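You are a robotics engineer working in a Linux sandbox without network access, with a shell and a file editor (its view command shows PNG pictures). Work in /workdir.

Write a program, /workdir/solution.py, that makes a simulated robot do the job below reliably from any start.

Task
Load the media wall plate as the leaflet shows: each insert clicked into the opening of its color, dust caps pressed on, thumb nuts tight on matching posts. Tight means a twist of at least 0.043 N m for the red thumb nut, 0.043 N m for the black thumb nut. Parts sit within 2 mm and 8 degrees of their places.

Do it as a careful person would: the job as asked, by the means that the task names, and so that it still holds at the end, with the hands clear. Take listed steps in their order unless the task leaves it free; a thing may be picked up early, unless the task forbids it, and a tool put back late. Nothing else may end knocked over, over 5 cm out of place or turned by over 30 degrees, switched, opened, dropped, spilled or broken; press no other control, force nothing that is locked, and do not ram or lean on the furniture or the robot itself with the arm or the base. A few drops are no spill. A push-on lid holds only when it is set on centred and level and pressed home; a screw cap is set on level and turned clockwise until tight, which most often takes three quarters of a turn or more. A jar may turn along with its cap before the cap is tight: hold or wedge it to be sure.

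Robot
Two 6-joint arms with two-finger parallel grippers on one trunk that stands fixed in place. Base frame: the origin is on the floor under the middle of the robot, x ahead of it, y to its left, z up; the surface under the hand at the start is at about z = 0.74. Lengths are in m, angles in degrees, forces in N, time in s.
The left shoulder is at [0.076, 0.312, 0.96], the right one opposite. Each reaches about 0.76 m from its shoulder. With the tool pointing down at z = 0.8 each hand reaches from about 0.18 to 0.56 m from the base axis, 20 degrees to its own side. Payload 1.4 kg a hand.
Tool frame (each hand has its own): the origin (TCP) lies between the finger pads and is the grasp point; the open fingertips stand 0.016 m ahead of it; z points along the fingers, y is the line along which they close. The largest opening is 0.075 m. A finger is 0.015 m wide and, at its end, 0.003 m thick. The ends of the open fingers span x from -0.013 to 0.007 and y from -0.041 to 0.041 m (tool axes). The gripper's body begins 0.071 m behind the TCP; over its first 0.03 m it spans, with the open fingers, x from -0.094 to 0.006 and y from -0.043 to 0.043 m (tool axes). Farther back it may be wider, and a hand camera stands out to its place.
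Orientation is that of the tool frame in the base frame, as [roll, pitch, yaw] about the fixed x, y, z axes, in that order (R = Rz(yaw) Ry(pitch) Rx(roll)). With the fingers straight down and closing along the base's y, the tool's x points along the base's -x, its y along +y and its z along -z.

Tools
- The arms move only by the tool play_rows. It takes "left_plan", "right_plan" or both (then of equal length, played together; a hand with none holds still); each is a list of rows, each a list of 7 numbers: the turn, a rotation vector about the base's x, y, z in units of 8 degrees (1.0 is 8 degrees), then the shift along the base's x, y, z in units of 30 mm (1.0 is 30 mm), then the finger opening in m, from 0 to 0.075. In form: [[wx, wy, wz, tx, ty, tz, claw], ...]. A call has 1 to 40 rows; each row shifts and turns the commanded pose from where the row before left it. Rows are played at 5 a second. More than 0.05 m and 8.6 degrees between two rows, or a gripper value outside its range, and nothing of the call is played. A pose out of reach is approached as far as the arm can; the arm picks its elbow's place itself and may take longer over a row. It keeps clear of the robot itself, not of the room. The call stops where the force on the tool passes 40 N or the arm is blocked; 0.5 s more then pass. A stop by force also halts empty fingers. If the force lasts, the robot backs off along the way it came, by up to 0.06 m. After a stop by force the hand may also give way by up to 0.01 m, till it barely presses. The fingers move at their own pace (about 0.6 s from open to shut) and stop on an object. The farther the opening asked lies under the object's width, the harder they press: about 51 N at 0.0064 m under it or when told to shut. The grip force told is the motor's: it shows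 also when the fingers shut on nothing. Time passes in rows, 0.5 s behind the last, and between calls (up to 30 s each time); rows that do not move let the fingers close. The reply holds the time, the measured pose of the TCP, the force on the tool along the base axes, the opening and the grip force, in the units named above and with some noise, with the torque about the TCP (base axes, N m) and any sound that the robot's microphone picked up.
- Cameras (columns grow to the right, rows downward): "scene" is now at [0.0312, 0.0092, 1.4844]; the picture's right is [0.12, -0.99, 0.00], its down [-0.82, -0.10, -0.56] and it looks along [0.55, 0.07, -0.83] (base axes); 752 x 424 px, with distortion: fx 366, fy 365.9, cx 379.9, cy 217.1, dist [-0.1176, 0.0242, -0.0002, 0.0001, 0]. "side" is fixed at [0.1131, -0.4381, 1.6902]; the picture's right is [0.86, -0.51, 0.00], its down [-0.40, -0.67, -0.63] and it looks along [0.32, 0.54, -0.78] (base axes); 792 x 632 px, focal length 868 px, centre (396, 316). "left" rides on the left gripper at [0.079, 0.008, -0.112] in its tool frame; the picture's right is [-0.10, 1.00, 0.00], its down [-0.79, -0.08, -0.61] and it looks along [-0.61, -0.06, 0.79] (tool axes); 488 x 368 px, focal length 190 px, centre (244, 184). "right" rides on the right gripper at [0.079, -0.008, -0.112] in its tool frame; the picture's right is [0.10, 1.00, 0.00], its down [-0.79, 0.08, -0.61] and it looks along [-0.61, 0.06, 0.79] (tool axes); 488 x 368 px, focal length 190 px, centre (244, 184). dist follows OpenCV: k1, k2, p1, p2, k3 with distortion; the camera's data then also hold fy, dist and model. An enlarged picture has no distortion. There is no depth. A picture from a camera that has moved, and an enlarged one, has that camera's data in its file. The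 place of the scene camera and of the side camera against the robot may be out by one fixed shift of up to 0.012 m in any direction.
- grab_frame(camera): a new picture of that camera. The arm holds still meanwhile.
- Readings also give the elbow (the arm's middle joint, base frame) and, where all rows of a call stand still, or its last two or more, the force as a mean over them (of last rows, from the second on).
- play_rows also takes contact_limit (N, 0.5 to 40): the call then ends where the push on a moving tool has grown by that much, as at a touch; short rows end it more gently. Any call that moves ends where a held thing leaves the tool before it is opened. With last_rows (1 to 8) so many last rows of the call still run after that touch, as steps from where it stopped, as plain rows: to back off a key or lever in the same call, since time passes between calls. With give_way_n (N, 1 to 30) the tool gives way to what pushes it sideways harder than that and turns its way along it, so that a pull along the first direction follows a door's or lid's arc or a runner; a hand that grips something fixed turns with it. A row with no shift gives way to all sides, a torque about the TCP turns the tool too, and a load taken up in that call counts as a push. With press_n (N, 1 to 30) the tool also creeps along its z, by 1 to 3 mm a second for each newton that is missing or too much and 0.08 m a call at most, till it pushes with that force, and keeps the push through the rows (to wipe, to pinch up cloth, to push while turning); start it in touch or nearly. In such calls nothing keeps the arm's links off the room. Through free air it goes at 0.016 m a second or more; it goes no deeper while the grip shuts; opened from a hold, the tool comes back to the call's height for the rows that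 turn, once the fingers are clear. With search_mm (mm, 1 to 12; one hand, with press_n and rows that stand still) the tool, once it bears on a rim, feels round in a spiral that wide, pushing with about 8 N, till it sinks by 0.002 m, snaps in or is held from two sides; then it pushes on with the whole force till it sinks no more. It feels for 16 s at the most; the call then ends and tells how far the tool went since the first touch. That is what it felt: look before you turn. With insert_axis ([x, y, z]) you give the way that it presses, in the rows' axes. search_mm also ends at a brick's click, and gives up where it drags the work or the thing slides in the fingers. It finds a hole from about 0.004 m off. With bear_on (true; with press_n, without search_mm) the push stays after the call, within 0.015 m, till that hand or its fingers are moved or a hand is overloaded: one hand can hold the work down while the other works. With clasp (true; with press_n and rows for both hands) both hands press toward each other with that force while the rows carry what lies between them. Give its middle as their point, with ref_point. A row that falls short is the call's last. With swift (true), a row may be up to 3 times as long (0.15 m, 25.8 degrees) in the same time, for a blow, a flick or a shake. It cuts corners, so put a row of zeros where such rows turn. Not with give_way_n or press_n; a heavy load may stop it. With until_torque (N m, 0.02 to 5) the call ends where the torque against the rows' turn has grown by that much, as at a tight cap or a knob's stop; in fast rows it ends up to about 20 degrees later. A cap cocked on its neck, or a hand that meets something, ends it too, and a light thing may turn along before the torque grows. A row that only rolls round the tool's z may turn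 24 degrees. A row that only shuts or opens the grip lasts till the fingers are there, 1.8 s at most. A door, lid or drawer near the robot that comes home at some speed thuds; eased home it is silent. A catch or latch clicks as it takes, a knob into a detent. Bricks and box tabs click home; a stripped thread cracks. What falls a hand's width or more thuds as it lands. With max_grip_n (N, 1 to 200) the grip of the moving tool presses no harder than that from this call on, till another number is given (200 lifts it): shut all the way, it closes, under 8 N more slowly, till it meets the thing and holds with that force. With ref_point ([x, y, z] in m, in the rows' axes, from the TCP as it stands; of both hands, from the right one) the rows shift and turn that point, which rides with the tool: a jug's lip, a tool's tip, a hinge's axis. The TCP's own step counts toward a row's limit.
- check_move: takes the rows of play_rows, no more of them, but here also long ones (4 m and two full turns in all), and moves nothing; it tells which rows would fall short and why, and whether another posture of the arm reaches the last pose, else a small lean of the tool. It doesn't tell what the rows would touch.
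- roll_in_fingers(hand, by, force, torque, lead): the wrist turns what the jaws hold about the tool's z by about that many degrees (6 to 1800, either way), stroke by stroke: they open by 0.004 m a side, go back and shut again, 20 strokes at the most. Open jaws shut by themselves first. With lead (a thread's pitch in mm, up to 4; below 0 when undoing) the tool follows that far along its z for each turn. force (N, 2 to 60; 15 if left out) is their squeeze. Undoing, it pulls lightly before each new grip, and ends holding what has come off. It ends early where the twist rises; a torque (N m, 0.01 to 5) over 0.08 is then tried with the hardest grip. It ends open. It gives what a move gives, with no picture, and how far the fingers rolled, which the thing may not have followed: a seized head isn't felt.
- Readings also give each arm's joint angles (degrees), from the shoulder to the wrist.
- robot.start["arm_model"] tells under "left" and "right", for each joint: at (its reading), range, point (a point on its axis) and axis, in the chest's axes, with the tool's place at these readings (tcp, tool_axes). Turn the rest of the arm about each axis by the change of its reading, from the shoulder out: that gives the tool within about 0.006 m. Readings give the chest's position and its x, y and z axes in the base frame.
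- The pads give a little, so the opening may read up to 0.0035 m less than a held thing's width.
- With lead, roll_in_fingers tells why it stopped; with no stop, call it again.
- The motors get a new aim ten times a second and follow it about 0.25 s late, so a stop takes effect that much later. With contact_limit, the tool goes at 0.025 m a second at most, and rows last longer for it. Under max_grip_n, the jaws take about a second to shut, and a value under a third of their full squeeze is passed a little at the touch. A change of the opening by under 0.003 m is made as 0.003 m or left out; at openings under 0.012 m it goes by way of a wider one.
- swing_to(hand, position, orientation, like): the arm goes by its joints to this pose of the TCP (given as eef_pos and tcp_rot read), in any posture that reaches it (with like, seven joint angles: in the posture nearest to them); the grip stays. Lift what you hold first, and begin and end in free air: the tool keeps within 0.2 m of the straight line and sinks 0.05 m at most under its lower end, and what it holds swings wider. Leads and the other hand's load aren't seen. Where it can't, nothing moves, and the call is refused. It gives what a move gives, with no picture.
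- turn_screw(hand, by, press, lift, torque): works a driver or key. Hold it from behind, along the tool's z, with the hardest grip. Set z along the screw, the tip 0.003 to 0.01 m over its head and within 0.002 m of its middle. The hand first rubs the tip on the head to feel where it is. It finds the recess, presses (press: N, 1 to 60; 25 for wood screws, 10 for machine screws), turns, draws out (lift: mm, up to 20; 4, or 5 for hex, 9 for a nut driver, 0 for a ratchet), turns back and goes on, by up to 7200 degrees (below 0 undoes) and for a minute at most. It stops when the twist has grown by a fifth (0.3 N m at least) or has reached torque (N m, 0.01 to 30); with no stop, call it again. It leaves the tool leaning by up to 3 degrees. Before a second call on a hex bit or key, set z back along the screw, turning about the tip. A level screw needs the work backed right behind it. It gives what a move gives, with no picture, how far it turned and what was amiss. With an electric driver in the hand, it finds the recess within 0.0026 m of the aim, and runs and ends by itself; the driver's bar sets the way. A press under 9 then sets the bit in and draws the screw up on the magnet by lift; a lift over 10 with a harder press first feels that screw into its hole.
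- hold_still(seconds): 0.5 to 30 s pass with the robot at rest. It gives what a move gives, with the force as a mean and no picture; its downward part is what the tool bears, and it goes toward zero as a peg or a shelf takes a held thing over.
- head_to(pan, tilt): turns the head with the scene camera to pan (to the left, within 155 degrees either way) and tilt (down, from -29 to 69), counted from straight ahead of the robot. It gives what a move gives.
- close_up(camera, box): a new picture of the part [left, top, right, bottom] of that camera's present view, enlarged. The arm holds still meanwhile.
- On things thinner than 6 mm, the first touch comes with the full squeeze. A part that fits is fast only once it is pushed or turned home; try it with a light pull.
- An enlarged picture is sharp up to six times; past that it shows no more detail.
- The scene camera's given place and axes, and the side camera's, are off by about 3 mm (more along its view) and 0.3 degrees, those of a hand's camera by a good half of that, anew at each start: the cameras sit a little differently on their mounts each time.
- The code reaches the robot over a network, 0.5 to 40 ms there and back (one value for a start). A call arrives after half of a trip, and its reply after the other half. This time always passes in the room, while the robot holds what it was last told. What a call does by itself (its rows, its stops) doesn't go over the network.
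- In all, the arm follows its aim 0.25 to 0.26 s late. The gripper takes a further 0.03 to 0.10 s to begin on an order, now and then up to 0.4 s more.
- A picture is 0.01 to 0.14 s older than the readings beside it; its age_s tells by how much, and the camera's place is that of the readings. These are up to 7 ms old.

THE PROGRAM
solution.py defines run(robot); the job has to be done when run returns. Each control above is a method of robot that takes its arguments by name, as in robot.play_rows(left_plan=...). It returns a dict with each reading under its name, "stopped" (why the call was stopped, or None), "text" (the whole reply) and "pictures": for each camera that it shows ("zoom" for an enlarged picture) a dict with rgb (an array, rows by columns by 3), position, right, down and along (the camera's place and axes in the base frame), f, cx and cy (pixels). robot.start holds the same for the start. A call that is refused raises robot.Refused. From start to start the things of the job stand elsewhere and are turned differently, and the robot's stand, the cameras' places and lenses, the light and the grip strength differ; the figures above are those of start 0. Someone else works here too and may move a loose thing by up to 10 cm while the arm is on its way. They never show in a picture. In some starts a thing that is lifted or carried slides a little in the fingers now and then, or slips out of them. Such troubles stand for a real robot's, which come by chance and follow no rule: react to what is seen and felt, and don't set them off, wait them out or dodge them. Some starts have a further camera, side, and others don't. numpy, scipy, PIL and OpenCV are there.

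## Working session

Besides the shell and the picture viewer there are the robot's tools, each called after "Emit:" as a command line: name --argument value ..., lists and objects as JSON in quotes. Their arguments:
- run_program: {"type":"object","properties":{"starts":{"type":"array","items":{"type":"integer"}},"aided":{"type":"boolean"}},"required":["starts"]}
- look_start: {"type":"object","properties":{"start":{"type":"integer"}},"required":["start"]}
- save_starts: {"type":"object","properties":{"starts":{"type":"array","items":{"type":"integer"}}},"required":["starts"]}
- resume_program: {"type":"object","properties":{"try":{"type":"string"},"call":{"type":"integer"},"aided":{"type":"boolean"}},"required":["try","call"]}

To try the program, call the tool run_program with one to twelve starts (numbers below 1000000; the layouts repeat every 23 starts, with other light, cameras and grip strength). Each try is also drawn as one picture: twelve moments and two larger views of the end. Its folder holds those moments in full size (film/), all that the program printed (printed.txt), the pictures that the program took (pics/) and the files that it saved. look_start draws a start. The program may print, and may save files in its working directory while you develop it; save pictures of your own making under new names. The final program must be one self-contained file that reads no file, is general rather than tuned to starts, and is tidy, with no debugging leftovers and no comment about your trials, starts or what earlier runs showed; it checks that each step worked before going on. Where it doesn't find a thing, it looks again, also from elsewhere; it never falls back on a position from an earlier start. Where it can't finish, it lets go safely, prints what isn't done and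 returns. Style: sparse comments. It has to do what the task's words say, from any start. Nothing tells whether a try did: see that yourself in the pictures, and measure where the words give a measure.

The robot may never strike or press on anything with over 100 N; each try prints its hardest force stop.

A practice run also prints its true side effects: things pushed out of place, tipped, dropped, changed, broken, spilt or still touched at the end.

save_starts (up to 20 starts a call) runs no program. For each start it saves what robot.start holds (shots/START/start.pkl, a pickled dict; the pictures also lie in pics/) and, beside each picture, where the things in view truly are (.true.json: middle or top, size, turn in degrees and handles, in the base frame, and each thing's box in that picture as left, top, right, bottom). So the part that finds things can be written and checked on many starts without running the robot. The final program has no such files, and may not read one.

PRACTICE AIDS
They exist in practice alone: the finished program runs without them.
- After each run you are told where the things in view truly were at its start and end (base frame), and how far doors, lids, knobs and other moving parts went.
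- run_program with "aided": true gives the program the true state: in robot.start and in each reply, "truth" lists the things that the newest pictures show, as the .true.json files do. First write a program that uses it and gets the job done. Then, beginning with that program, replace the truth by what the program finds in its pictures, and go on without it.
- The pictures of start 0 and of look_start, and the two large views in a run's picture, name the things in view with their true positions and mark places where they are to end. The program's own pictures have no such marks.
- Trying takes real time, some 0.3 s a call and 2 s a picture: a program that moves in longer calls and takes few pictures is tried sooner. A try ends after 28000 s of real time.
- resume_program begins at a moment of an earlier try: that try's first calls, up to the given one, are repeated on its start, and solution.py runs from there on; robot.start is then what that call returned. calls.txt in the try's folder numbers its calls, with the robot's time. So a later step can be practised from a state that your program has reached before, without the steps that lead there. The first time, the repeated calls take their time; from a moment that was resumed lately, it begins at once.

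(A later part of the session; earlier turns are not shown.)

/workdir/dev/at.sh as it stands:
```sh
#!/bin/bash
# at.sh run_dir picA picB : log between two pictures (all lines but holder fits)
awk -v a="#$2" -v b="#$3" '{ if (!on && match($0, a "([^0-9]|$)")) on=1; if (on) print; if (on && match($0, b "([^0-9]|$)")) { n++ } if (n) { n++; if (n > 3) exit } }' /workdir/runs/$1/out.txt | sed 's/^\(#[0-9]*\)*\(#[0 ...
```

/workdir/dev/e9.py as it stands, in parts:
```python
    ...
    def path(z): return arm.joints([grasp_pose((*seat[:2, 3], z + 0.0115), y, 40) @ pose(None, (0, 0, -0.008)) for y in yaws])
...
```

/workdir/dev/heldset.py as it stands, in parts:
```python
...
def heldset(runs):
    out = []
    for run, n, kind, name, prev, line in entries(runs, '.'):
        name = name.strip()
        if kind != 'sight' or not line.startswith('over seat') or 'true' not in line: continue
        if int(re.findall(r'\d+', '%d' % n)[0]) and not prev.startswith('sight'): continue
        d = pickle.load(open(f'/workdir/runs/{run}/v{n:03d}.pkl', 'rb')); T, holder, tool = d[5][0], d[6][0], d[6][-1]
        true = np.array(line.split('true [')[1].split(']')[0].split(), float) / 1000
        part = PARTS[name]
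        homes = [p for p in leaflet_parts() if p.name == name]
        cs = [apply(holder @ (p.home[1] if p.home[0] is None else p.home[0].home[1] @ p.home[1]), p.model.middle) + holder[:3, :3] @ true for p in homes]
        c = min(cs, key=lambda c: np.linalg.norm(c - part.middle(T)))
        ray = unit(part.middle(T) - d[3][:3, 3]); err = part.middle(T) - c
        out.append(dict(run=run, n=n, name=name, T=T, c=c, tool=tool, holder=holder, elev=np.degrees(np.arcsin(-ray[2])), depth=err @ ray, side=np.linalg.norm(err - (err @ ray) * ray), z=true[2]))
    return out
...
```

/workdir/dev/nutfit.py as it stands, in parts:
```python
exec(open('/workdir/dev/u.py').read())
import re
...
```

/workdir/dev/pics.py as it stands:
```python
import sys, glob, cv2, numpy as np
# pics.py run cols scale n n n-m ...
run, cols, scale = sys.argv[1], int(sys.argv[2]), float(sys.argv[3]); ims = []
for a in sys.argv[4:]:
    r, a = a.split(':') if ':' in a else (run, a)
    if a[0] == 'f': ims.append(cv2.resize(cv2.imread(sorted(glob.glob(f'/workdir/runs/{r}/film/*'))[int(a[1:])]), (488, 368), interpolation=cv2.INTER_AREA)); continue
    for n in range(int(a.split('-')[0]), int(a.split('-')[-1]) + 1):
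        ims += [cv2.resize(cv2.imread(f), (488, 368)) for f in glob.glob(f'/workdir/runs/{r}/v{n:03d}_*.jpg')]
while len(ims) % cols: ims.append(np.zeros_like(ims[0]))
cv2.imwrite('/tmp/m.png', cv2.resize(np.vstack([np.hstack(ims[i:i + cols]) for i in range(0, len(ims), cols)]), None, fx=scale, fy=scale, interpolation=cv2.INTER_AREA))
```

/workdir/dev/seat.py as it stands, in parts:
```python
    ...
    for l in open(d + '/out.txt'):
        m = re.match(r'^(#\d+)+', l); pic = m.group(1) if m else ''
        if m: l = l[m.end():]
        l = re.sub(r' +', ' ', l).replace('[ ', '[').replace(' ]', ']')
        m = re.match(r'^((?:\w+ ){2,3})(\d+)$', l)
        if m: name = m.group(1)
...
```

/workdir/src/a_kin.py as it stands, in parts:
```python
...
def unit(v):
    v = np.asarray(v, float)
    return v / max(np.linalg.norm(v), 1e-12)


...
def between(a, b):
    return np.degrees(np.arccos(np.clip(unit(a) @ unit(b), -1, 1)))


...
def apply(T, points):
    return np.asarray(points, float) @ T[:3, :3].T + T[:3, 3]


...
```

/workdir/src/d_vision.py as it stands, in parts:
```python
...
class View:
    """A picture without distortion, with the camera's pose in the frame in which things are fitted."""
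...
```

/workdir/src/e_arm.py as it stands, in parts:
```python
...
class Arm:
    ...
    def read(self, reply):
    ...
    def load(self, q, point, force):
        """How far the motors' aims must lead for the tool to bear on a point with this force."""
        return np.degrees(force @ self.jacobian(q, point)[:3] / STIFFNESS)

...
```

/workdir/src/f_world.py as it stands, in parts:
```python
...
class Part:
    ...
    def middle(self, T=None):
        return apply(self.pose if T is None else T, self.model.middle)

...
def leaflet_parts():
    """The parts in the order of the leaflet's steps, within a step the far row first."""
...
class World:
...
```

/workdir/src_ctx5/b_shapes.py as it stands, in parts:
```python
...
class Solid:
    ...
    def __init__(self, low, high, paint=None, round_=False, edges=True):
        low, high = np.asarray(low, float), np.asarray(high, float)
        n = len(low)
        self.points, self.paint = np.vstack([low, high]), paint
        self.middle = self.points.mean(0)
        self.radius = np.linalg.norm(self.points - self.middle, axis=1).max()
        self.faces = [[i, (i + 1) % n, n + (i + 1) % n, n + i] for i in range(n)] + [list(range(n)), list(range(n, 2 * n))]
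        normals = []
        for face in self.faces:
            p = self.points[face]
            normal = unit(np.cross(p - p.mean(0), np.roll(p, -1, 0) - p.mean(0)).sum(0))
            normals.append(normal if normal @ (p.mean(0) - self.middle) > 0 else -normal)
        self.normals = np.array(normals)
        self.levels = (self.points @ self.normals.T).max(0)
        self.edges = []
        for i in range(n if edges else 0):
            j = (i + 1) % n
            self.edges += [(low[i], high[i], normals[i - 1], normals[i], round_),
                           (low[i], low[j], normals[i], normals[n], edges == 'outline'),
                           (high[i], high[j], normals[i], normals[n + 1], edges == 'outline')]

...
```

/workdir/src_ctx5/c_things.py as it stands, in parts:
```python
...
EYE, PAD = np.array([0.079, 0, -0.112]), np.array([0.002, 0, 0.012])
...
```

View /tmp/m.png

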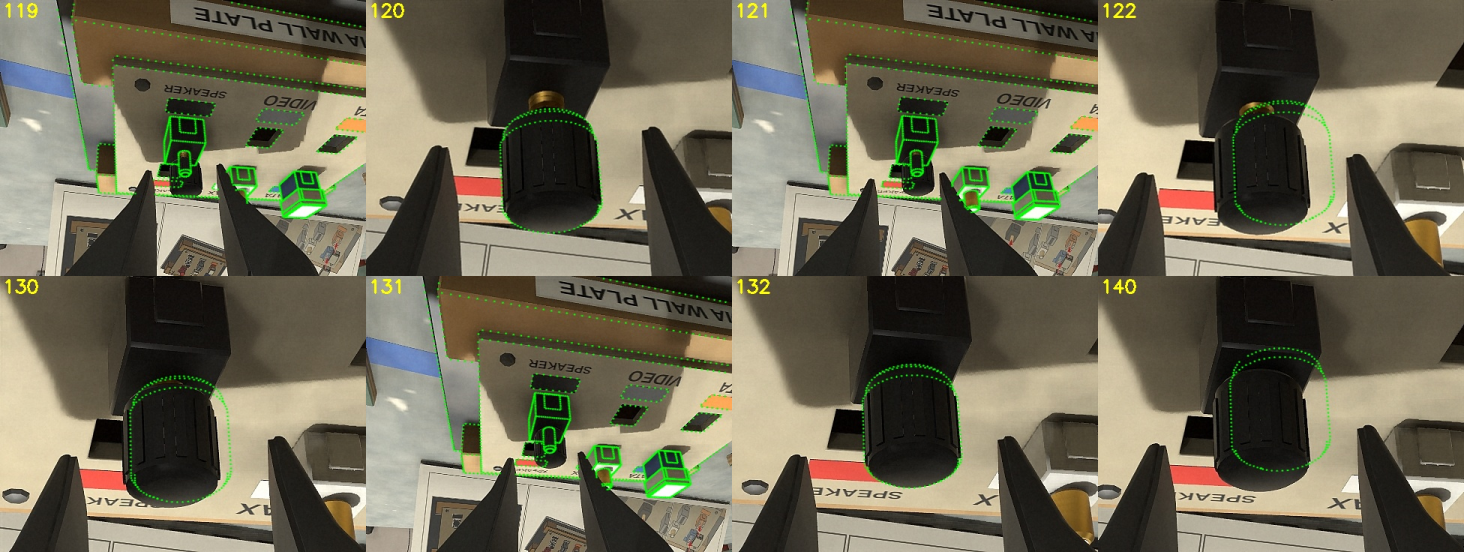

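```bash
cd /workdir && grep -n -B1 -A1 '   nut ' runs/022_start0/out.txt | grep holder | cut -c1-100 | head -5; sed -n '1,8p' runs/022_start0/calls.txt | cut -c1-200; ls runs/022_start0/pics | head -3; dev/at.sh 022_start7 26 66 '  sight\|stir'; dev/at.sh 022_start9 34 58 '  sight\|stir'
```

```text
263-#118   holder 0.54 [ 0.  -0.1 -0.  -0.1 -0.2 -0.2]
269-   holder 0.54 [-0.  -0.   0.1 -0.4  0.1  0.1]
280-#126   holder 0.53 [ 0.1 -0.1  0.3  0.6  2.2 -0.3]
286-   holder 0.53 [-0.   0.  -0.3 -1.7 -2.7  0.2]
292-   holder 0.54 [ 0.  -0.1 -0.   0.3 -0.5  0.1]
1 1.6 s hold_still
2 1.6 s grab_frame
3 2.7 s hold_still
4 2.7 s grab_frame
5 3.6 s swing_to
6 4.6 s play_rows
7 5.6 s swing_to
8 6.5 s play_rows
000_left.json
000_left.png
000_right.json
#27 align [-0.3 -0.6 0.0] over 4.9 [-0.1 0.4 -0.0] [-0.2 0.1 1.2] true [0.6 2.3 22.1] tilt 1
#29 over seat [2.0 0.0 -0.5 -0.2 1.7 13.8] [-1.0 -0.6 1.2] true [0.1 -0.8 14.1] tilt 2
#31 align [-1.6 1.8 0.0] over 2.1 [0.5 0.0 0.3] [-0.7 0.1 0.7] true [-2.3 1.9 11.1] tilt 0
#33 align [-1.9 0.5 0.0] over -0.0 [0.5 0.1 -0.3] [1.6 -0.4 -1.1] true [-1.3 2.0 9.1] tilt 1
#34 align [-1.0 0.3 0.0] over 2.9 [-0.2 0.1 -0.4] [1.8 -1.2 -1.1] true [-0.6 4.2 12.1] tilt 1
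#35 align [-0.9 0.2 0.0] over 3.4 [-0.3 0.3 -0.4] [0.5 -0.6 -1.7] true [-0.6 4.2 12.1] tilt 1
#36 align [-1.1 -0.1 0.0] over 1.3 [-1.7 0.1 -0.5] [0.3 0.2 1.0] true [-1.6 4.0 10.1] tilt 1
#37 align [-1.0 0.0 0.] over 1.0 [-1.8 -0.0 -0.6] [-0.9 -0.7 0.7] true [-1.6 4.0 10.1] tilt 1
#39 over seat [-1.5 0.0 -0.8 -0.1 1.5 8.4] [-3.6 1.2 5.5] true [-1.6 4.0 9.1] tilt 1
#41 over seat [-1.5 -0.2 -0.4 -0.1 1.4 8.4] [-5.3 1.8 4.2] true [-0.6 4.2 9.1] tilt 1
 attempt 0 230
#43 align [-3.1 0.6 0.0] over 0.1 [0.5 -0.4 -0.1] [-5.5 1.7 6.8] true [-1.3 2.0 9.1] tilt 1
#45 align [-3.7 0.6 0.0] over 0.1 [0.5 -0.8 -0.4] [-6.3 1.0 7.0] true [-1.3 2.0 9.1] tilt 1
#46 align [-3.6 0.6 0.0] over 0.2 [0.4 -1.2 -0.6] [-6.4 2.4 6.9] true [-1.3 2.0 9.1] tilt 1
#47 align [-3.7 0.6 0.0] over 0.2 [0.3 -1.2 -0.4] [-6.0 1.4 8.3] true [-1.3 2.0 9.1] tilt 1
#48 align [-3.7 0.5 0.0] over 0.2 [0.2 -1.3 -0.2] [-7.2 1.4 8.7] true [-1.3 2.0 9.1] tilt 1
#49 align [-3.7 0.5 0.0] over 0.2 [0.1 -1.4 -0.1] [-6.0 1.5 7.6] true [-1.3 2.0 9.1] tilt 1
#50 align [-3.6 0.4 0.0] over 0.2 [-0.1 -1.5 0.0] [-6.8 1.3 8.2] true [-1.3 2.0 9.1] tilt 1
#52 over seat [-0.1 -1.5 -0.0 -0.2 3.6 8.6] [-7.7 2.1 8.5] true [-1.3 2.0 9.1] tilt 1
#54 over seat [-0.1 -1.6 0.2 -0.4 3.9 8.6] [-6.1 1.0 5.2] true [-1.3 2.0 9.1] tilt 1
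 attempt 1.7 281
#56 align [-1.2 0.2 0.0] over 1.5 [0.4 0.1 0.5] [2.0 -0.3 -2.2] true [-1.8 5.0 10.1] tilt 1
#58 align [-1.7 0.6 0.0] over 2.0 [0.4 -0.4 0.0] [-0.4 -0.2 -2.0] true [-1.8 5.0 11.1] tilt 1
#59 align [-0.1 1.1 0.0] over 0.4 [0.3 -0.8 -0.3] [-1.8 -0.3 3.2] true [-2.8 4.9 9.1] tilt 1
#60 align [1.6 0.3 0.0] over 0.6 [2.0 0.2 0.3] [0.7 -0.3 -1.5] true [-1.8 5.0 9.1] tilt 1
#61 align [1.0 0.2 0.0] over 2.9 [2.1 1.0 0.6] [0.6 -0.3 -1.8] true [-1.5 3.0 12.1] tilt 2
#62 align [-0.9 0.6 0.0] over 4.0 [2.6 -0.1 -0.1] [1.2 0.2 -1.8] true [-1.5 3.0 13.1] tilt 1
#63 align [-1.0 0.0 0.] over 5.1 [2.5 0.3 0.2] [1.9 0.0 -0.6] true [-0.5 3.2 14.1] tilt 1
#65 over seat [3.0 0.2 -0.4 0.0 2.7 7.9] [-1.9 0.1 2.7] true [-1.2 1.1 8.1] tilt 2
#67 over seat [3.0 0.1 -0.2 -0.1 2.7 7.8] [-6.5 2.0 5.8] true [-1.2 1.1 8.1] tilt 2
 attempt -0.8 335
#34 align [-0.3 0.3 0.0] over 4.9 [0.3 0.0 -0.2] [-1.0 -0.1 0.5] true [1.2 1.1 22.1] tilt 1
#36 over seat [2.0 -0.7 -0.4 1.1 1.7 11.9] [-0.9 0.6 0.9] true [-1.1 -0.6 12.1] tilt 2
#38 align [-0.2 1.5 0.0] over 1.8 [0.8 0.4 0.6] [0.8 -0.2 -0.7] true [-1.8 1.5 10.1] tilt 1
#40 align [-0.1 -0.4 0.0] over 2.5 [0.9 0.4 -0.6] [-0.1 -1.5 -1.0] true [0.4 2.2 11.1] tilt 1
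#42 over seat [1.2 0.4 -0.9 -0.3 0.6 8.6] [-4.6 0.4 6.1] true [0.2 1.2 9.1] tilt 1
#44 over seat [1.2 0.2 -1.0 -1.0 1.1 8.2] [-3.8 0.8 3.6] true [1.2 1.1 8.1] tilt 1
 attempt 0 266
#46 align [0.0 0.7 0.0] over 4.3 [0.4 -0.6 0.1] [-0.1 0.5 -2.0] true [0.5 3.2 13.1] tilt 1
#48 align [-0.3 -0.0 0.0] over 3.7 [0.6 -0.1 0.5] [0.3 0.0 -2.6] true [0.5 3.2 12.1] tilt 0
#50 over seat [0.5 0.0 0.3 -1.2 -1.5 9.0] [-2.6 2.0 4.1] true [1.5 3.0 9.1] tilt 0
#52 over seat [0.2 0.1 -0.1 -3.1 -1.4 9.0] [-4.2 1.5 2.9] true [3.6 3.7 9.1] tilt 0
 attempt 1.7 294
#54 align [-0.1 -1.8 0.0] over 0.3 [1.0 -0.1 -0.0] [1.2 -0.2 -1.5] true [1.1 0.1 10.1] tilt 1
#56 align [-0.0 -0.3 0.0] over 2.6 [0.6 -0.1 0.8] [0.8 0.2 -0.4] true [0.2 1.2 11.1] tilt 0
#58 over seat [1.0 -0.3 0.8 0.3 1.7 7.9] [-4.7 1.5 5.9] true [0.1 0.2 8.1] tilt 1
```

```bash
cd /workdir && python3 dev/pics.py 022_start7 3 1 31 32 37 38 39 40
```

```text
(no output)
```

View /tmp/m.png

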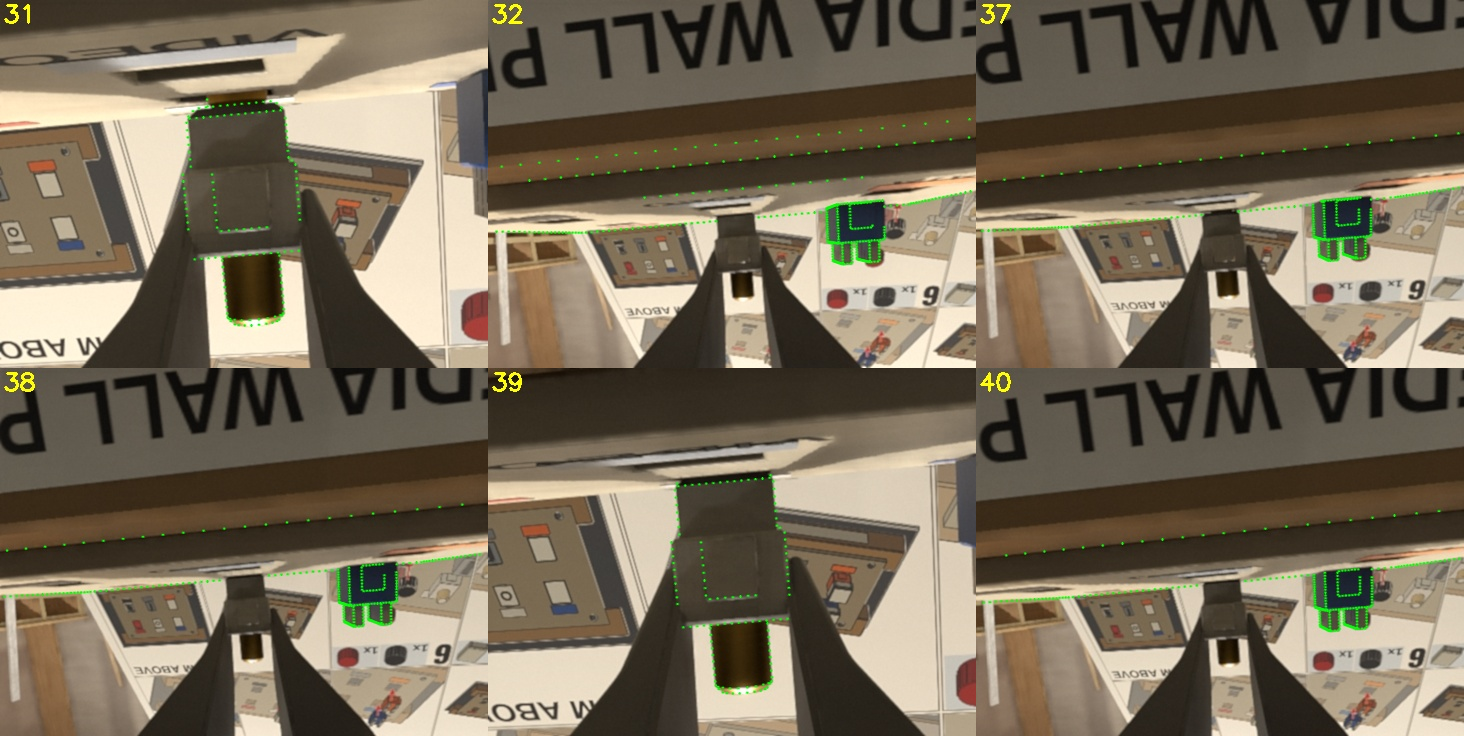

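```bash
cd /workdir && dev/at.sh 022_start5 84 118 '  sight' | grep -v align | cut -c1-110; python3 dev/seat.py 022 'cap|nut'
```

```text
#86 over seat [0.5 -1.1 0.1 0.0 0.7 8.9] [-1.9 1.5 3.4] true [0.0 -2.3 9.6] tilt 1
 stir 1.5 [0.9 1.7 0.1]
 stir 2.1 [0.6 2.7 -0.4]
 stir 2.7 [0.3 2.1 -0.7]
 stir 3.2 [-0.9 -1.2 -0.9]
 stir 3.8 [-0.2 -2.6 -0.4]
 stir 4.4 [1.6 -3.4 -0.9]
#88 over seat [-0.9 -0.0 0.5 -0.7 -0.8 7.6] [-0.6 0.3 0.3] true [1.2 -0.4 7.6] tilt 1
 attempt 0 473
#96 over seat [1.0 -0.7 0.5 1.8 1.1 8.9] [-1.9 1.6 3.7] true [-1.9 -2.2 9.6] tilt 1
 stir 1.5 [0.6 1.7 0.0]
 stir 2.1 [0.4 2.6 -0.5]
 stir 2.7 [0.1 2.1 -0.9]
 stir 3.2 [-0.8 -2.1 -0.9]
 stir 3.8 [1.0 -5.2 -1.2]
#98 over seat [0.2 -0.4 0.7 0.1 -0.5 7.5] [-0.5 1.1 -0.3] true [0.2 -0.3 7.6] tilt 1
 attempt 1.7 506
#104 over seat [0.6 -0.8 -0.3 -0.1 1.3 8.9] [-1.2 1.6 3.8] true [0.0 -2.3 9.6] tilt 1
 stir 1.5 [0.9 2.7 0.0]
 stir 2.1 [0.7 3.8 -0.6]
 stir 2.7 [0.5 3.9 -1.0]
 stir 3.2 [-0.9 -0.8 -0.5]
 stir 3.8 [-0.3 -2.0 -0.4]
 stir 4.4 [2.1 -2.9 -0.0]
#106 over seat [0.2 -0.1 0.1 -1.4 0.1 8.2] [-0.7 1.7 -0.7] true [1.1 -1.4 8.6] tilt 0
 attempt -0.8 541
#115 over seat [-0.1 -0.4 0.0 -0.2 0.3 7.6] [-1.5 2.4 3.1] true [0.2 -0.3 8.6] tilt 0
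 stir 1.5 [0.6 1.6 -0.1]
 stir 2.1 [0.9 3.3 -0.7]
 stir 2.7 [-0.3 -0.1 -5.8]
#117 over seat [0.2 0.0 0.4 0.4 4.1 0.5] [-0.2 1.2 0.6] true [0.2 -0.3 1.6] tilt 0
 can press: lever 134 lowest 4.5
black speaker post 583
#120 inspect [59, 4, -1, -3, -7] 59 [3.5 2.1 -177.6 2.2 -7.1 -3.5] err [0.3 1.3 -1.3] tilt 2/0
 grasp right 8/19/2 w 16.8 spare 5 cost 0.16 exact started

0 dust cap  8/39/1 #95 a1 2.9(-0.3 -0.4 2.2) p24
0 black thu 9/51/0 #112 a3 11.2(0. -1.5 11.1) s2 6.5(0.2 -0.5 6.1)
1 dust cap  -3/30/1 #92 a2 2.5(-0.6 -0.2 1.2) p18
1 black thu -34/59/0 #113 a3 12.6(-3.8 -8.1 12.1) s5 12.8(0.1 -7.8 12.1)
       #121 a2 12.6(-4.9 -7.2 12.1) s5 12.7(-0.8 -7.9 12.1)
       #130 a3 7.9(-2.6 -11. 7.1)
1 black thu -35/61/-1 #154 a4 10.6(0.7 -0.8 11.1) s1 6.1(-0.3 -0.8 6.1)
2 dust cap  -5/31/0 #119 a3 4.4(-0.6 -0. 3.2) p21
2 black thu 83/58/0 #141 a3 13.1(0.4 2. 12.1) s6 9.1(-5.3 -10.7 8.1)
       #150 a3 13.2(-4.7 2.4 12.1) s6 7.4(-7.7 -6.9 6.1)
2 black thu 83/60/0 #172 a3 11.2(1.6 0.1 11.1) s3 6.4(0.5 1. 6.1)
2 black thu 54/38/0
3 dust cap  91/-61/0 #113 a1 4.8(0.1 -0.9 4.2) p28
3 black thu -44/62/0 #142 a4 8.8(-0.1 -1.1 9.1) s2 6.5(-0.1 -1.1 6.1)
4 dust cap  -4/41/0 #108 a2 8.1(-0.2 0.7 7.2) s1 6.5(-0.2 0.7 6.2)
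       #116 a2 9.5(0.7 2.7 8.2) s7 9.4(0.5 6.7 9.2)
       #125 a3 8.1(-0.1 -0.3 5.2) s1 2.6(-0.1 -0.3 2.2) p15
4 black thu -47/61/0 #149 a4 12.7(4.9 4.6 12.1) s6 1.8(13.8 7. 2.1)
4 black thu -47/61/0 #170 a2 6.3(0.1 0.3 6.1)
5 dust cap  5/30/0 #141 a3 2.6(0.7 -0.7 1.2) p24
5 black thu -40/51/-1 #156 a2 11.5(-0.9 -1.2 12.1) s2 6.2(0.2 -0.3 6.1)
6 dust cap  0/20/0 #91 a3 2.8(0.1 0.2 2.2) p24
6 black thu 0/63/0 #113 a3 13.3(0.9 -1.2 12.1) s6 13.5(6.9 1.7 13.1)
       #123 a4 13.2(-0.1 0.8 12.1) s6 -3.7(18.9 -1.3 -4.9)
6 black thu -30/61/0 #146 a3 6.4(-0.1 -0.2 6.1)
8 dust cap  12/29/0 #120 a3 4.7(-0.6 0.3 3.2) p28
8 black thu -2/61/0 #141 a3 8.9(0.8 0.7 9.1) s1 6.6(-0.4 -0. 6.1)
9 dust cap  98/-41/0 #172 a2 6.1(-0.5 -0.1 7.2) s2 0.6(-0.5 -0.1 2.2) p24
9 black thu -7/62/0 #201 a2 10.7(0.3 -0.9 11.1) s3 6.4(0.3 -0.9 6.1)
10 dust cap  -3/31/0 #106 a2 4.5(-0.4 -1. 4.2) p21
10 black thu -33/62/0 #127 a3 12.4(4.2 5.3 13.1) s6 3.5(17.1 7.2 4.1)
10 black thu -4/61/0 #146 a5 12.5(0.5 0. 12.1) s6 13.6(5.3 2.4 12.1)
       #155 a3 12.5(-0.6 1. 12.1) s6 -1.4(18.4 2.2 -2.9)
10 black thu 26/60/0 #174 a1 10.6(0.5 0. 11.1) s1 6.6(-0.5 -0. 6.1)
11 dust cap  -3/41/0 #93 a4 6.1(0.7 0.4 5.2) s1 2.1(0.7 0.4 1.2) p21
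11 black thu -34/70/0 #111 a3 12.9(-0.7 -0.4 12.1) s6 7.3(13.2 2.4 6.1)
11 black thu -49/62/1 #126 a2 12.4(-0.7 -0.4 12.1) s5 12.9(2.5 -3.2 12.1)
       #136 a4 12.8(-3.5 -3.5 12.1) s5 13.(3.7 -6.1 12.1)
       #144 a2 12.9(-5.4 -5.7 12.1) s5 13.(-0.3 -7.4 12.1)
       #152 a2 12.8(-3.5 -3.5 12.1) s5 12.9(1.6 -5.2 12.1) #160 a2 12.8(-5.4 -4.7 12.1) s5 12.9(-0.4 -4.4 12.1)
       #170 a4 12.8(-4.4 -4.6 12.1) s5 13.(2.7 -6.2 12.1)
11 black thu -34/61/-1 #191 a2 11.(0.3 -0.3 11.1) s3 6.4(0.3 -0.3 6.1)
```

```bash
cd /workdir && dev/at.sh 022_start1 17 46 | cut -c1-130
```

```text
#17 over seat [-0.6 1.5 0.0 -0.2 0.5 0.2] [-4.3 2.1 -0.2] true [-0.6 -0.2 0.5] tilt 1
white coax coupler 146
#19 inspect [188, 187, 187, 145, 144] 188 [0.5 0.1 0.8 0.7 0.0 -0.2] err [0.7 0.1 1.0] tilt 90/90
 grasp right -9/50/0 w 44.2 spare 5 cost 2.29 exact 
 sight 0.56 143 [0.5 0.1 -0.3 3.5 -1.2 -3.1] depth -4.2
#20 sight 0.53 121 [-0.0 0.0 0.0 0.6 0.5 -1.0] depth -1.2
#21 sight 0.59 81 [-0.1 -0.1 0.4 -0.4 0.0 -0.1] depth 0.1
#22 gripped [-0.1 -0.2 0.7 -3.1 1.5 0.3] gap 43.2 of 44.2 [-1.7 -0.9 2.0]
 sight 0.53 105 [0.2 -1.1 0.1 -1.0 0.3 -0.7] depth -0.0
#23 to 120/-31/0 [320.0 0.0 751.6] False
 put [0.0 0.2 -0.1 1.4 0.2 -3.4] [-0.5 -0.5 5.5]
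white coax coupler 190
#24 inspect [-71, -73, -89, -111, -147] 37 [-8.1 -86.2 -8.4 -28.3 0.1 114.4] err [197.3 74.8 0.6] tilt 89/90
 grasp left -56/40/0 w 16.6 spare 5 cost 2.00 exact 
 sight 0.06 -38 [-0.4 2.9 0.0 7.6 0.3 2.2] depth -0.5
#25 TROUBLE it is not where it should be
white coax coupler 223
#27 inspect [30, 27, 25, 7, 6] 30 [0.7 0.1 2.5 -0.2 0.6 0.9] err [251.7 266.0 13.3] tilt 91/90
 grasp left 37/40/0 w 44.2 spare 5 cost 2.00 exact 
 sight 0.17 4 [-0.9 1.2 0.0 3.4 2.3 3.7] depth 2.1
#28 TROUBLE it is not where it should be
white coax coupler 264
#31 inspect [16, 14, 14, -10, -75] 27 [-0.2 -108.0 -0.2 -43.3 -11.9 50.8] err [242.6 201.7 0.8] tilt 90/90
 grasp left 19/0/0 w 16.6 spare 5 cost 2.00 exact 
 sight 0.07 -23 [0.7 0.1 -0.5 0.2 -2.0 1.2] depth 1.0
#32 TROUBLE it is not where it should be
white coax coupler 314
#35 inspect [16, 11, 2, -4, -62] 29 [-0.2 -108.7 -0.2 -46.3 -11.8 49.8] err [239.2 200.8 0.9] tilt 90/90
 grasp left -72/-2/0 w 44.0 spare 3 cost 0.63 (np.float64(49.862816764735264), np.float64(3.189567109495039)) 
 sight 0.04 -23 [0.1 0.7 0.3 2.4 -0.3 1.9] depth 0.7
#36 TROUBLE it is not where it should be
white coax coupler 362
#39 inspect [20, 17, 9, 3, -54] 29 [-79.4 -79.1 62.0 -41.4 -14.5 36.0] err [234.6 214.6 -1.7] tilt 90/90
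 grasp left 22/25/0 w 22.0 spare 3 cost 1.02 (np.float64(63.98890946608204), np.float64(3.189567109495039)) 
 sight 0.06 -35 [0.1 -0.1 -1.3 0.8 -1.7 -0.7] depth -0.9
#40 TROUBLE it is not where it should be
white coax coupler 409
#42 inspect [7, -5, -6, -20, -61] 17 [-0.2 173.3 -0.5 6.1 0.2 0.4] err [253.1 275.0 13.0] tilt 90/90
 TROUBLE it is not where it was seen
white coax coupler 444
 dust cap False
#45 inspect [19, 18, 9, 6, -73] 29 [-0.2 -107.2 -0.1 -46.9 -11.9 50.2] err [238.6 200.1 0.9] tilt 90/90
 grasp left 17/49/0 w 17.0 spare 3 cost 0.95 (np.float64(99.96558642601585), np.float64(2.4501972805675374)) 
 sight 0.07 -34 [1.4 -0.1 0.9 -2.2 -3.6 0.9] depth 2.0
#46 TROUBLE it is not where it should be
black speaker post 494
```

```bash
cd /workdir && awk '/#100/,/#114/' runs/022_start1/out.txt | sed 's/^\(#[0-9]*\)*\(#[0-9]*\)/\2/; s/  */ /g' | cut -c1-130 | grep -v stir; python3 dev/pics.py 022_start1 4 0.75 104 105 106 107 022_start11:127 022_start11:129 022_start11:130 022_start11:133
```

```text
#100 to 120/-32/0 [320. -0. 749.] False
 put [-0. -0.1 0.1 1.6 -1.4 -3. ] [ 0.1 -1.1 5.8]
black thumb nut 722
#101 inspect [70, 63, 38, 33, -17] 70 [122.2 121.5 -10.3 8.5 -4.7 17.5] err [-0.4 -1.3 -1. ] tilt 90/90
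 odds -2
 grasp right -60/-30/0 w 16.1 spare 5 cost 0.12 exact 
 sight 0.47 71 odds 20 [-0.8 -0. 0.1 -6. -0.4 9.9] depth 11.5
#102 sight 0.37 55 odds 28 [-0.4 0.1 -0. -2.4 -0. 4.4] depth 5.0
#103 sight 0.41 65 odds 47 [ 0.1 0.5 -0.7 0.9 -0.6 3. ] depth 2.1
#104 gripped [ 0.2 0.5 0.2 3.7 -0.2 -6.1] gap 13.9 of 16.1 [ 0.5 -3.2 5. ]
 sight 0.38 44 odds 54 [-0.3 -0.3 -0.2 -0.4 0.4 1.3] depth 1.3
#105 to -34/59/0 [528.2 -27.6 801.9] True
 holder 0.49 [ 0.1 0.1 -0.3 -0.6 -2. 1.6]
#106 attempt 0.6 756
 holder 0.5 [-0.1 -0.1 0. -0.6 2.5 1.9]
#107 sight 0.37 43 odds 66 [ 0. -0.4 0. 0.4 0.2 1.9] depth 1.4
#108 align [ 0.7 -4.6 0. ] over 1.3 [ 0.6 1. -0.8] [ 0. 0. -0.4] true [-1. -5.9 12.1] tilt 179
 holder 0.52 [ 0.1 0. -0. 0.7 -0.6 0.4]
#109 sight 0.36 42 odds 80 [-0.1 -0.3 -0.2 -0.2 0.6 0.2] depth 0.3
#110 align [ 0.1 -0.8 0. ] over 1.2 [ 0. 0.1 -0.4] [ 1.1 1.2 -0.8] true [-3.9 -7.1 12.1] tilt 180
 holder 0.52 [ 0. -0. -0.1 0.1 -0.7 -0.1]
#111 align [-0.1 -0.2 0. ] over 1.3 [ 0.1 -0.2 -0.2] [ 0.6 2. -1.3] true [-3.8 -8.1 12.1] tilt 180
 holder 0.52 [-0.1 0.3 0.1 -0.9 -0.2 -2.8]
#112 sight 0.37 44 odds 92 [-0.4 0.2 0.1 -0.2 -0.6 0.5] depth 0.5
#113 over seat [-0.1 -0.3 0.1 0.2 0.9 12.6] [-3.5 -2.3 4. ] true [-3.8 -8.1 12.1] tilt 180
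 holder 0.5 [ 0.1 -0.1 -0.1 1. -0.8 1.5]
#114 sight 0.37 42 odds 105 [ 0. -0.3 -0.1 -0.1 0.1 0. ] depth 0.1
```

View /tmp/m.png

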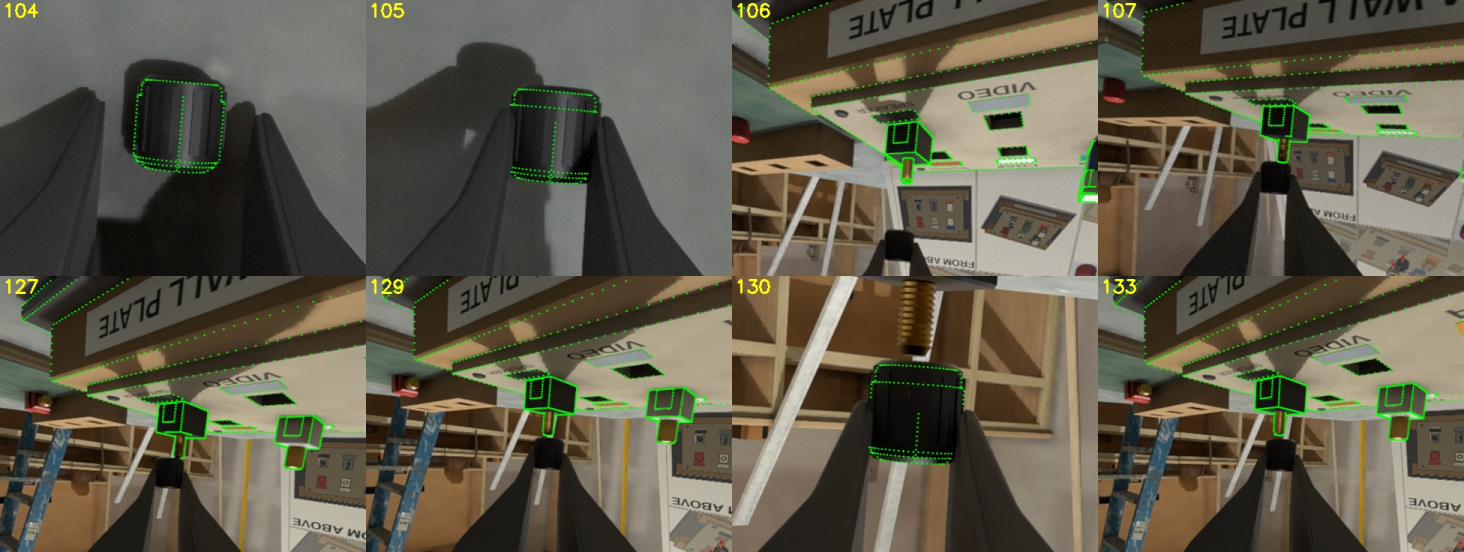

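```bash
cd /workdir && sed -i 's/(low\[i\], high\[i\], normals\[i - 1\], normals\[i\], round_)/(low[i], high[i], normals[(i - 1) % n], normals[i], round_)/' src/b_shapes.py && cat dev/u.py | head -30; cat dev/raw.py; python3 - <<'EOF'
import pickle
for n in (98, 101, 104, 105, 108):
    d = pickle.load(open(f'/workdir/runs/022_start1/v{n:03d}.pkl', 'rb'))
    print(n, [t for t in d[7]['truth'] if t['name'] == 'black thumb nut'], d[5][0][:3, 2].round(2))
EOF
```

```text
import pickle, glob, json, sys, time
for f in sorted(glob.glob('/workdir/src/[a-i]_*.py')): exec(compile(open(f).read(), f, 'exec'))
np.set_printoptions(precision=3, suppress=True, linewidth=200)
def stack(ims, cols):
    H = max(i.shape[0] for i in ims); W = max(i.shape[1] for i in ims)
    ims = [cv2.copyMakeBorder(i, 0, H - i.shape[0] + 2, 0, W - i.shape[1] + 2, cv2.BORDER_CONSTANT) for i in ims]
    while len(ims) % cols: ims.append(np.zeros_like(ims[0]))
    return np.vstack([np.hstack(ims[i:i + cols]) for i in range(0, len(ims), cols)])
def draw(view, items, others=(), im=None):
    im = np.ascontiguousarray(view.rgb[..., ::-1]).copy() if im is None else im
    for model, T, col in items:
        for p in view.outline(model, T, [o for o in others if o[1] is not T])[1]:
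            cv2.circle(im, tuple(np.round(p * 8).astype(int)), 4, col, -1, cv2.LINE_AA, 3)
    return im
import sys, pickle, cv2, numpy as np
# raw.py cols scale gamma run:n ... : pictures without overlay
cols, scale, gamma = int(sys.argv[1]), float(sys.argv[2]), float(sys.argv[3]); ims = []; run = None
for a in sys.argv[4:]:
    if ':' in a: run, a = a.split(':')
    d = pickle.load(open(f'/workdir/runs/{run}/v{int(a):03d}.pkl', 'rb')); im = cv2.imdecode(d[0], 1)[..., ::-1]
    h, w = im.shape[:2]; im = im[h // 2 - 130:h // 2 + 130, w // 2 - 130:w // 2 + 130]
    im = (255 * (im / 255) ** gamma).astype(np.uint8); im = cv2.resize(im, None, fx=scale, fy=scale, interpolation=cv2.INTER_CUBIC); cv2.putText(im, a, (3, 22), 0, 0.8, (0, 255, 255), 2); ims.append(im)
while len(ims) % cols: ims.append(np.zeros_like(ims[0]))
cv2.imwrite('/tmp/m.png', np.vstack([np.hstack(ims[i:i + cols]) for i in range(0, len(ims), cols)]))
98 [{'name': 'black thumb nut', 'centre': [0.512, -0.239, 0.76], 'size': [0.016, 0.016, 0.016], 'yaw': -91.0, 'tilt': 0, 'foot_top_z': [0.752, 0.768]}] [-0.   -0.01 -1.  ]
101 [{'name': 'black thumb nut', 'centre': [0.328, -0.006, 0.747], 'size': [0.016, 0.016, 0.016], 'yaw': 30.0, 'tilt': 90, 'foot_top_z': [0.737, 0.757]}] [-0.49  0.87  0.  ]
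104 [{'name': 'black thumb nut', 'centre': [0.328, -0.006, 0.747], 'size': [0.016, 0.016, 0.016], 'yaw': 30.0, 'tilt': 90, 'foot_top_z': [0.737, 0.757]}] [ 0.49 -0.87 -0.01]
105 [{'name': 'black thumb nut', 'centre': [0.326, -0.003, 0.775], 'size': [0.016, 0.016, 0.016], 'yaw': 29.0, 'tilt': 89, 'foot_top_z': [0.764, 0.785]}] [ 0.5  -0.87 -0.03]
108 [{'name': 'black thumb nut', 'centre': [0.521, -0.038, 0.814], 'size': [0.016, 0.016, 0.016], 'yaw': 77.0, 'tilt': 179, 'foot_top_z': [0.806, 0.822]}] [-0.01  0.02  1.  ]
```

```bash
cd /workdir && awk '/#93/,/#100/' runs/022_start1/out.txt | sed 's/^\(#[0-9]*\)*\(#[0-9]*\)/\2/; s/  */ /g' | cut -c1-130 | tail -9; cat > dev/nutset.py <<'EOF'
exec(open('/workdir/dev/u.py').read())
import re, os
def load(run, n):
    d = pickle.load(open(f'/workdir/runs/{run}/v{n:03d}.pkl', 'rb'))
    v = View({'rgb': cv2.imdecode(d[0], 1), 'f': d[1], 'cx': d[2][0] + .5, 'cy': d[2][1] + .5}, d[3], d[4], True)
    return v, d[5], d[7]
def pictures(runs, kinds):
    """(run, n, kind, part index) for each logged picture"""
    names = [p.name for p in leaflet_parts()]
    for d in sorted(glob.glob(f'/workdir/runs/{runs}*'), key=lambda d: (d[:17], int(d.split('start')[1].split('_')[0]))):
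        name = None; files = {int(f[1:4]): f[5:-4] for f in os.listdir(d) if re.match(r'v\d\d\d_', f)}
        for l in open(d + '/out.txt'):
            m = re.match(r'^(#\d+)+', l)
            if m:
                for n in map(int, m.group(0)[1:].split('#')):
                    if name and files.get(n) in kinds: yield os.path.basename(d), n, files[n], names.index(name)
                l = l[m.end():]
            m = re.match(r'^((?:\w+ ){2,3})(\d+)$', l)
            if m and m.group(1).strip() in names: name = m.group(1).strip()
def world_of(st):
    w = World(); w.holder, w.boards, w.leaflet = st['holder'], st['boards'], st['leaflet']
    for p, T, s in zip(w.parts, st['poses'], st['seated']): p.pose, p.seated = T, s
    return w
def active(v, st):
    return min(st['arms'], key=lambda a: np.linalg.norm(apply(a[1], EYE) - v.eye))
def true_of(st, part, T):
    ts = [t for t in st['truth'] or [] if t['name'] == part.name]
    return min(ts, key=lambda t: np.linalg.norm(part.middle(T) - st['shift'] - t['centre'])) if ts else None
EOF
python3 - <<'EOF'
exec(open('/workdir/dev/nutset.py').read())
P = leaflet_parts(); out = []
for run, n, kind, i in pictures('022', ('inspect', 'sight')):
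    if i < 8: continue
    d = pickle.load(open(f'/workdir/runs/{run}/v{n:03d}.pkl', 'rb')); st = d[7]
    if not d[5]: continue
    T = d[5][0]; t = true_of(st, P[i], T)
    if t is None: continue
    ray = unit(d[3][:3, 3] - P[i].middle(T))
    if kind == 'inspect': print(run[4:], n, 'tilt', t['tilt'], 'yaw', t['yaw'], 'est tilt %.0f az-yaw %.0f' % (between(T[:3, 2], Z), (np.degrees(np.arctan2(T[1, 2], T[0, 2])) - t['yaw']) % 360), 'z', t['centre'][2]) if t['centre'][2] < .79 else None
EOF
```

```text
#96 inspect [89, 88, 87, 59, 57] 89 [ 0.2 0. -4.5 1.3 2.4 -0.6] err [ 1.7 1.9 -0.4] tilt 0/0
 odds -2
 grasp right 86/50/0 w 16.1 spare 5 cost 1.34 exact 
 sight 0.44 62 odds 7 [-0.4 0.4 -0.1 4.3 4.2 2.5] depth 1.2
#97 sight 0.25 47 odds 4 [ 0.2 0.1 0.2 -0.1 0.3 1. ] depth 1.0
#98 sight 0.3 46 odds -6 [ 0. 0. 0.1 -1.5 0.3 0.8] depth 1.5
#99 gripped [-0.4 0.5 -0.4 0.7 0.4 -0.4] gap 15.0 of 16.1 [-0.1 0.1 1.3]
 sight 0.36 48 odds 7 [ 0. -1.4 -0.4 2.2 0.1 -3.3] depth -4.0
#100 to 120/-32/0 [320. -0. 749.] False
start0 100 tilt 0 yaw 163.0 est tilt 0 az-yaw 17 z 0.76
start1 96 tilt 0 yaw -91.0 est tilt 0 az-yaw 1 z 0.76
start1 101 tilt 90 yaw 30.0 est tilt 90 az-yaw 90 z 0.747
start1 133 tilt 90 yaw 88.0 est tilt 90 az-yaw 92 z 0.787
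start1 136 tilt 90 yaw 88.0 est tilt 90 az-yaw 270 z 0.787
start1 141 tilt 90 yaw -150.0 est tilt 89 az-yaw 270 z 0.747
start2 123 tilt 0 yaw -110.0 est tilt 180 az-yaw 317 z 0.76
start2 129 tilt 90 yaw 1.0 est tilt 90 az-yaw 265 z 0.747
start2 155 tilt 90 yaw 174.0 est tilt 90 az-yaw 126 z 0.787
start2 160 tilt 90 yaw -150.0 est tilt 90 az-yaw 90 z 0.747
start3 124 tilt 180 yaw 95.0 est tilt 178 az-yaw 294 z 0.748
start3 129 tilt 90 yaw -54.0 est tilt 0 az-yaw 211 z 0.747
start4 131 tilt 0 yaw -91.0 est tilt 179 az-yaw 257 z 0.76
start4 136 tilt 90 yaw 0.0 est tilt 90 az-yaw 89 z 0.747
start4 154 tilt 90 yaw 175.0 est tilt 90 az-yaw 5 z 0.787
start4 159 tilt 90 yaw -118.0 est tilt 90 az-yaw 269 z 0.747
start5 145 tilt 0 yaw -90.0 est tilt 0 az-yaw 112 z 0.76
start6 95 tilt 0 yaw 77.0 est tilt 179 az-yaw 10 z 0.748
start6 101 tilt 90 yaw 177.0 est tilt 89 az-yaw 270 z 0.747
start6 128 tilt 180 yaw -112.0 est tilt 180 az-yaw 301 z 0.788
start6 134 tilt 90 yaw 179.0 est tilt 89 az-yaw 89 z 0.747
start8 124 tilt 0 yaw -90.0 est tilt 180 az-yaw 112 z 0.76
start8 129 tilt 90 yaw 180.0 est tilt 90 az-yaw 271 z 0.747
start9 185 tilt 0 yaw -90.0 est tilt 2 az-yaw 138 z 0.76
start9 190 tilt 90 yaw 60.0 est tilt 90 az-yaw 90 z 0.747
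start10 110 tilt 0 yaw -90.0 est tilt 1 az-yaw 87 z 0.76
start10 115 tilt 90 yaw -1.0 est tilt 90 az-yaw 91 z 0.747
start10 132 tilt 180 yaw 76.0 est tilt 180 az-yaw 46 z 0.788
start10 160 tilt 180 yaw 17.0 est tilt 179 az-yaw 209 z 0.788
start10 165 tilt 90 yaw 180.0 est tilt 89 az-yaw 91 z 0.747
start11 99 tilt 90 yaw 32.0 est tilt 90 az-yaw 89 z 0.747
start11 115 tilt 90 yaw 2.0 est tilt 90 az-yaw 178 z 0.787
start11 174 tilt 90 yaw -120.0 est tilt 89 az-yaw 91 z 0.747
start11 180 tilt 90 yaw -180.0 est tilt 90 az-yaw 89 z 0.747
```

```bash
cd /workdir && python3 dev/raw.py 5 1.15 0.5 022_start1:95 96 98 99 101 104 105 022_start11:130 022_start0:120 022_start0:111
```

```text
(no output)
```

View /tmp/m.png

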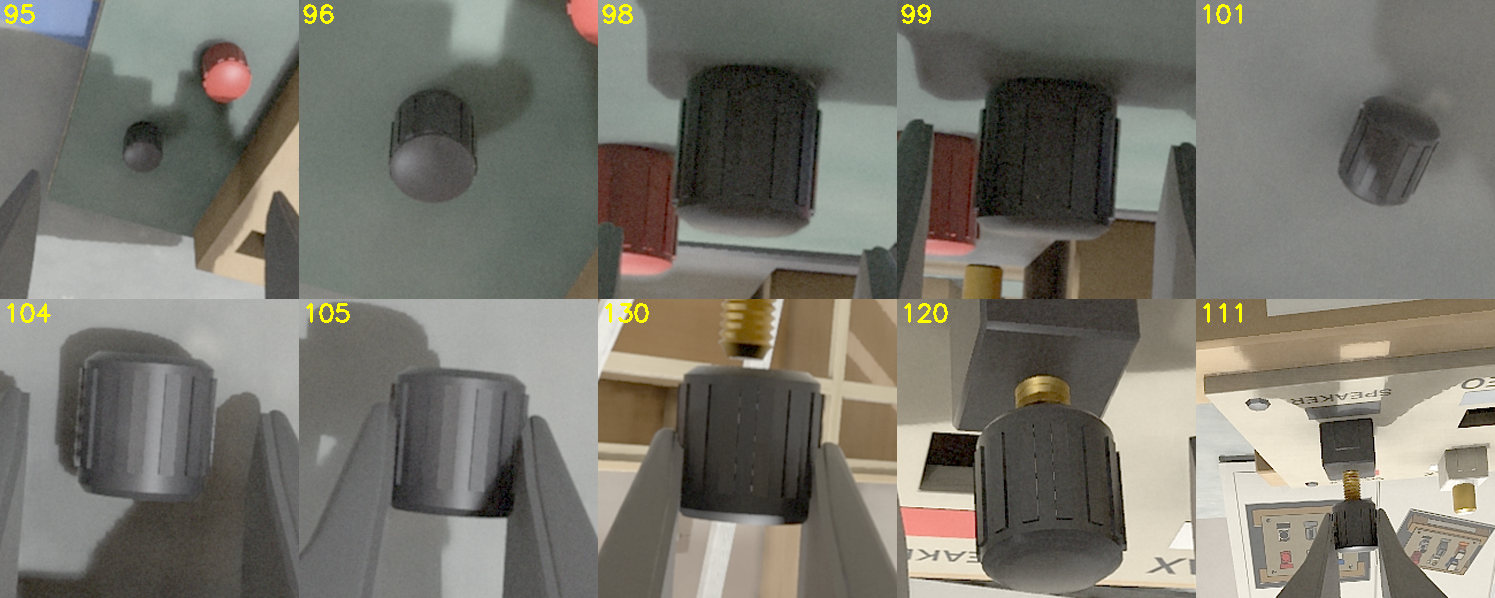

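```bash
cd /workdir && for s in 0 3 5 6 11 16; do awk '/^(#[0-9]+)*red thumb nut/{on=1} /^(#[0-9]+)*black thumb nut/{on=0} on && /inspect/{match($0,/#[0-9]+   inspect/); printf "%s:%s %s | ", '$s', substr($0,RSTART+1,RLENGTH-11), $NF}' runs/019_start$s/out.txt; done; echo; python3 dev/raw.py 5 1.15 0.6 022_start3:124 129 022_start6:128 022_start10:132 160 022_start2:129 022_start6:101 022_start11:99 174 022_start2:123
```

```text
0:600 178/180 | 0:605 89/90 | 0:626 90/90 | 0:631 91/90 | 0:671 91/90 | 0:714 0/0 | 0:728 1/0 | 0:735 1/0 | 0:742 90/0 | 0:745 1/0 | 0:752 1/0 | 3:497 1/0 | 3:517 90/90 | 3:522 89/90 | 3:563 1/0 | 3:576 1/0 | 3:590 1/0 | 3:598 0/0 | 3:604 0/0 | 3:612 1/0 | 3:620 1/0 | 5:261 0/0 | 5:303 1/0 | 5:344 89/90 | 5:349 90/90 | 5:354 92/90 | 5:369 90/90 | 5:371 91/90 | 5:374 90/90 | 5:377 90/90 | 6:589 1/0 | 6:594 92/90 | 6:599 89/90 | 6:601 89/90 | 6:606 91/90 | 6:638 1/90 | 6:640 91/90 | 6:645 89/90 | 6:682 0/0 | 6:688 0/0 | 6:700 91/0 | 11:383 2/0 | 11:389 1/0 | 11:425 89/90 | 11:430 89/90 | 11:465 89/90 | 11:467 90/90 | 11:469 90/90 | 11:471 0/90 | 11:473 91/90 | 11:478 90/90 | 11:483 91/90 | 11:488 88/90 | 11:493 89/90 | 11:498 88/90 | 11:503 91/90 | 11:508 88/90 | 11:513 91/90 | 11:518 89/90 | 11:555 89/90 | 11:597 89/0 | 16:301 90/90 | 16:305 90/90 | 16:309 88/90 | 16:314 89/90 | 16:319 89/90 | 16:355 False | 16:357 0/0 | 16:364 False | 16:366 0/0 | 
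```

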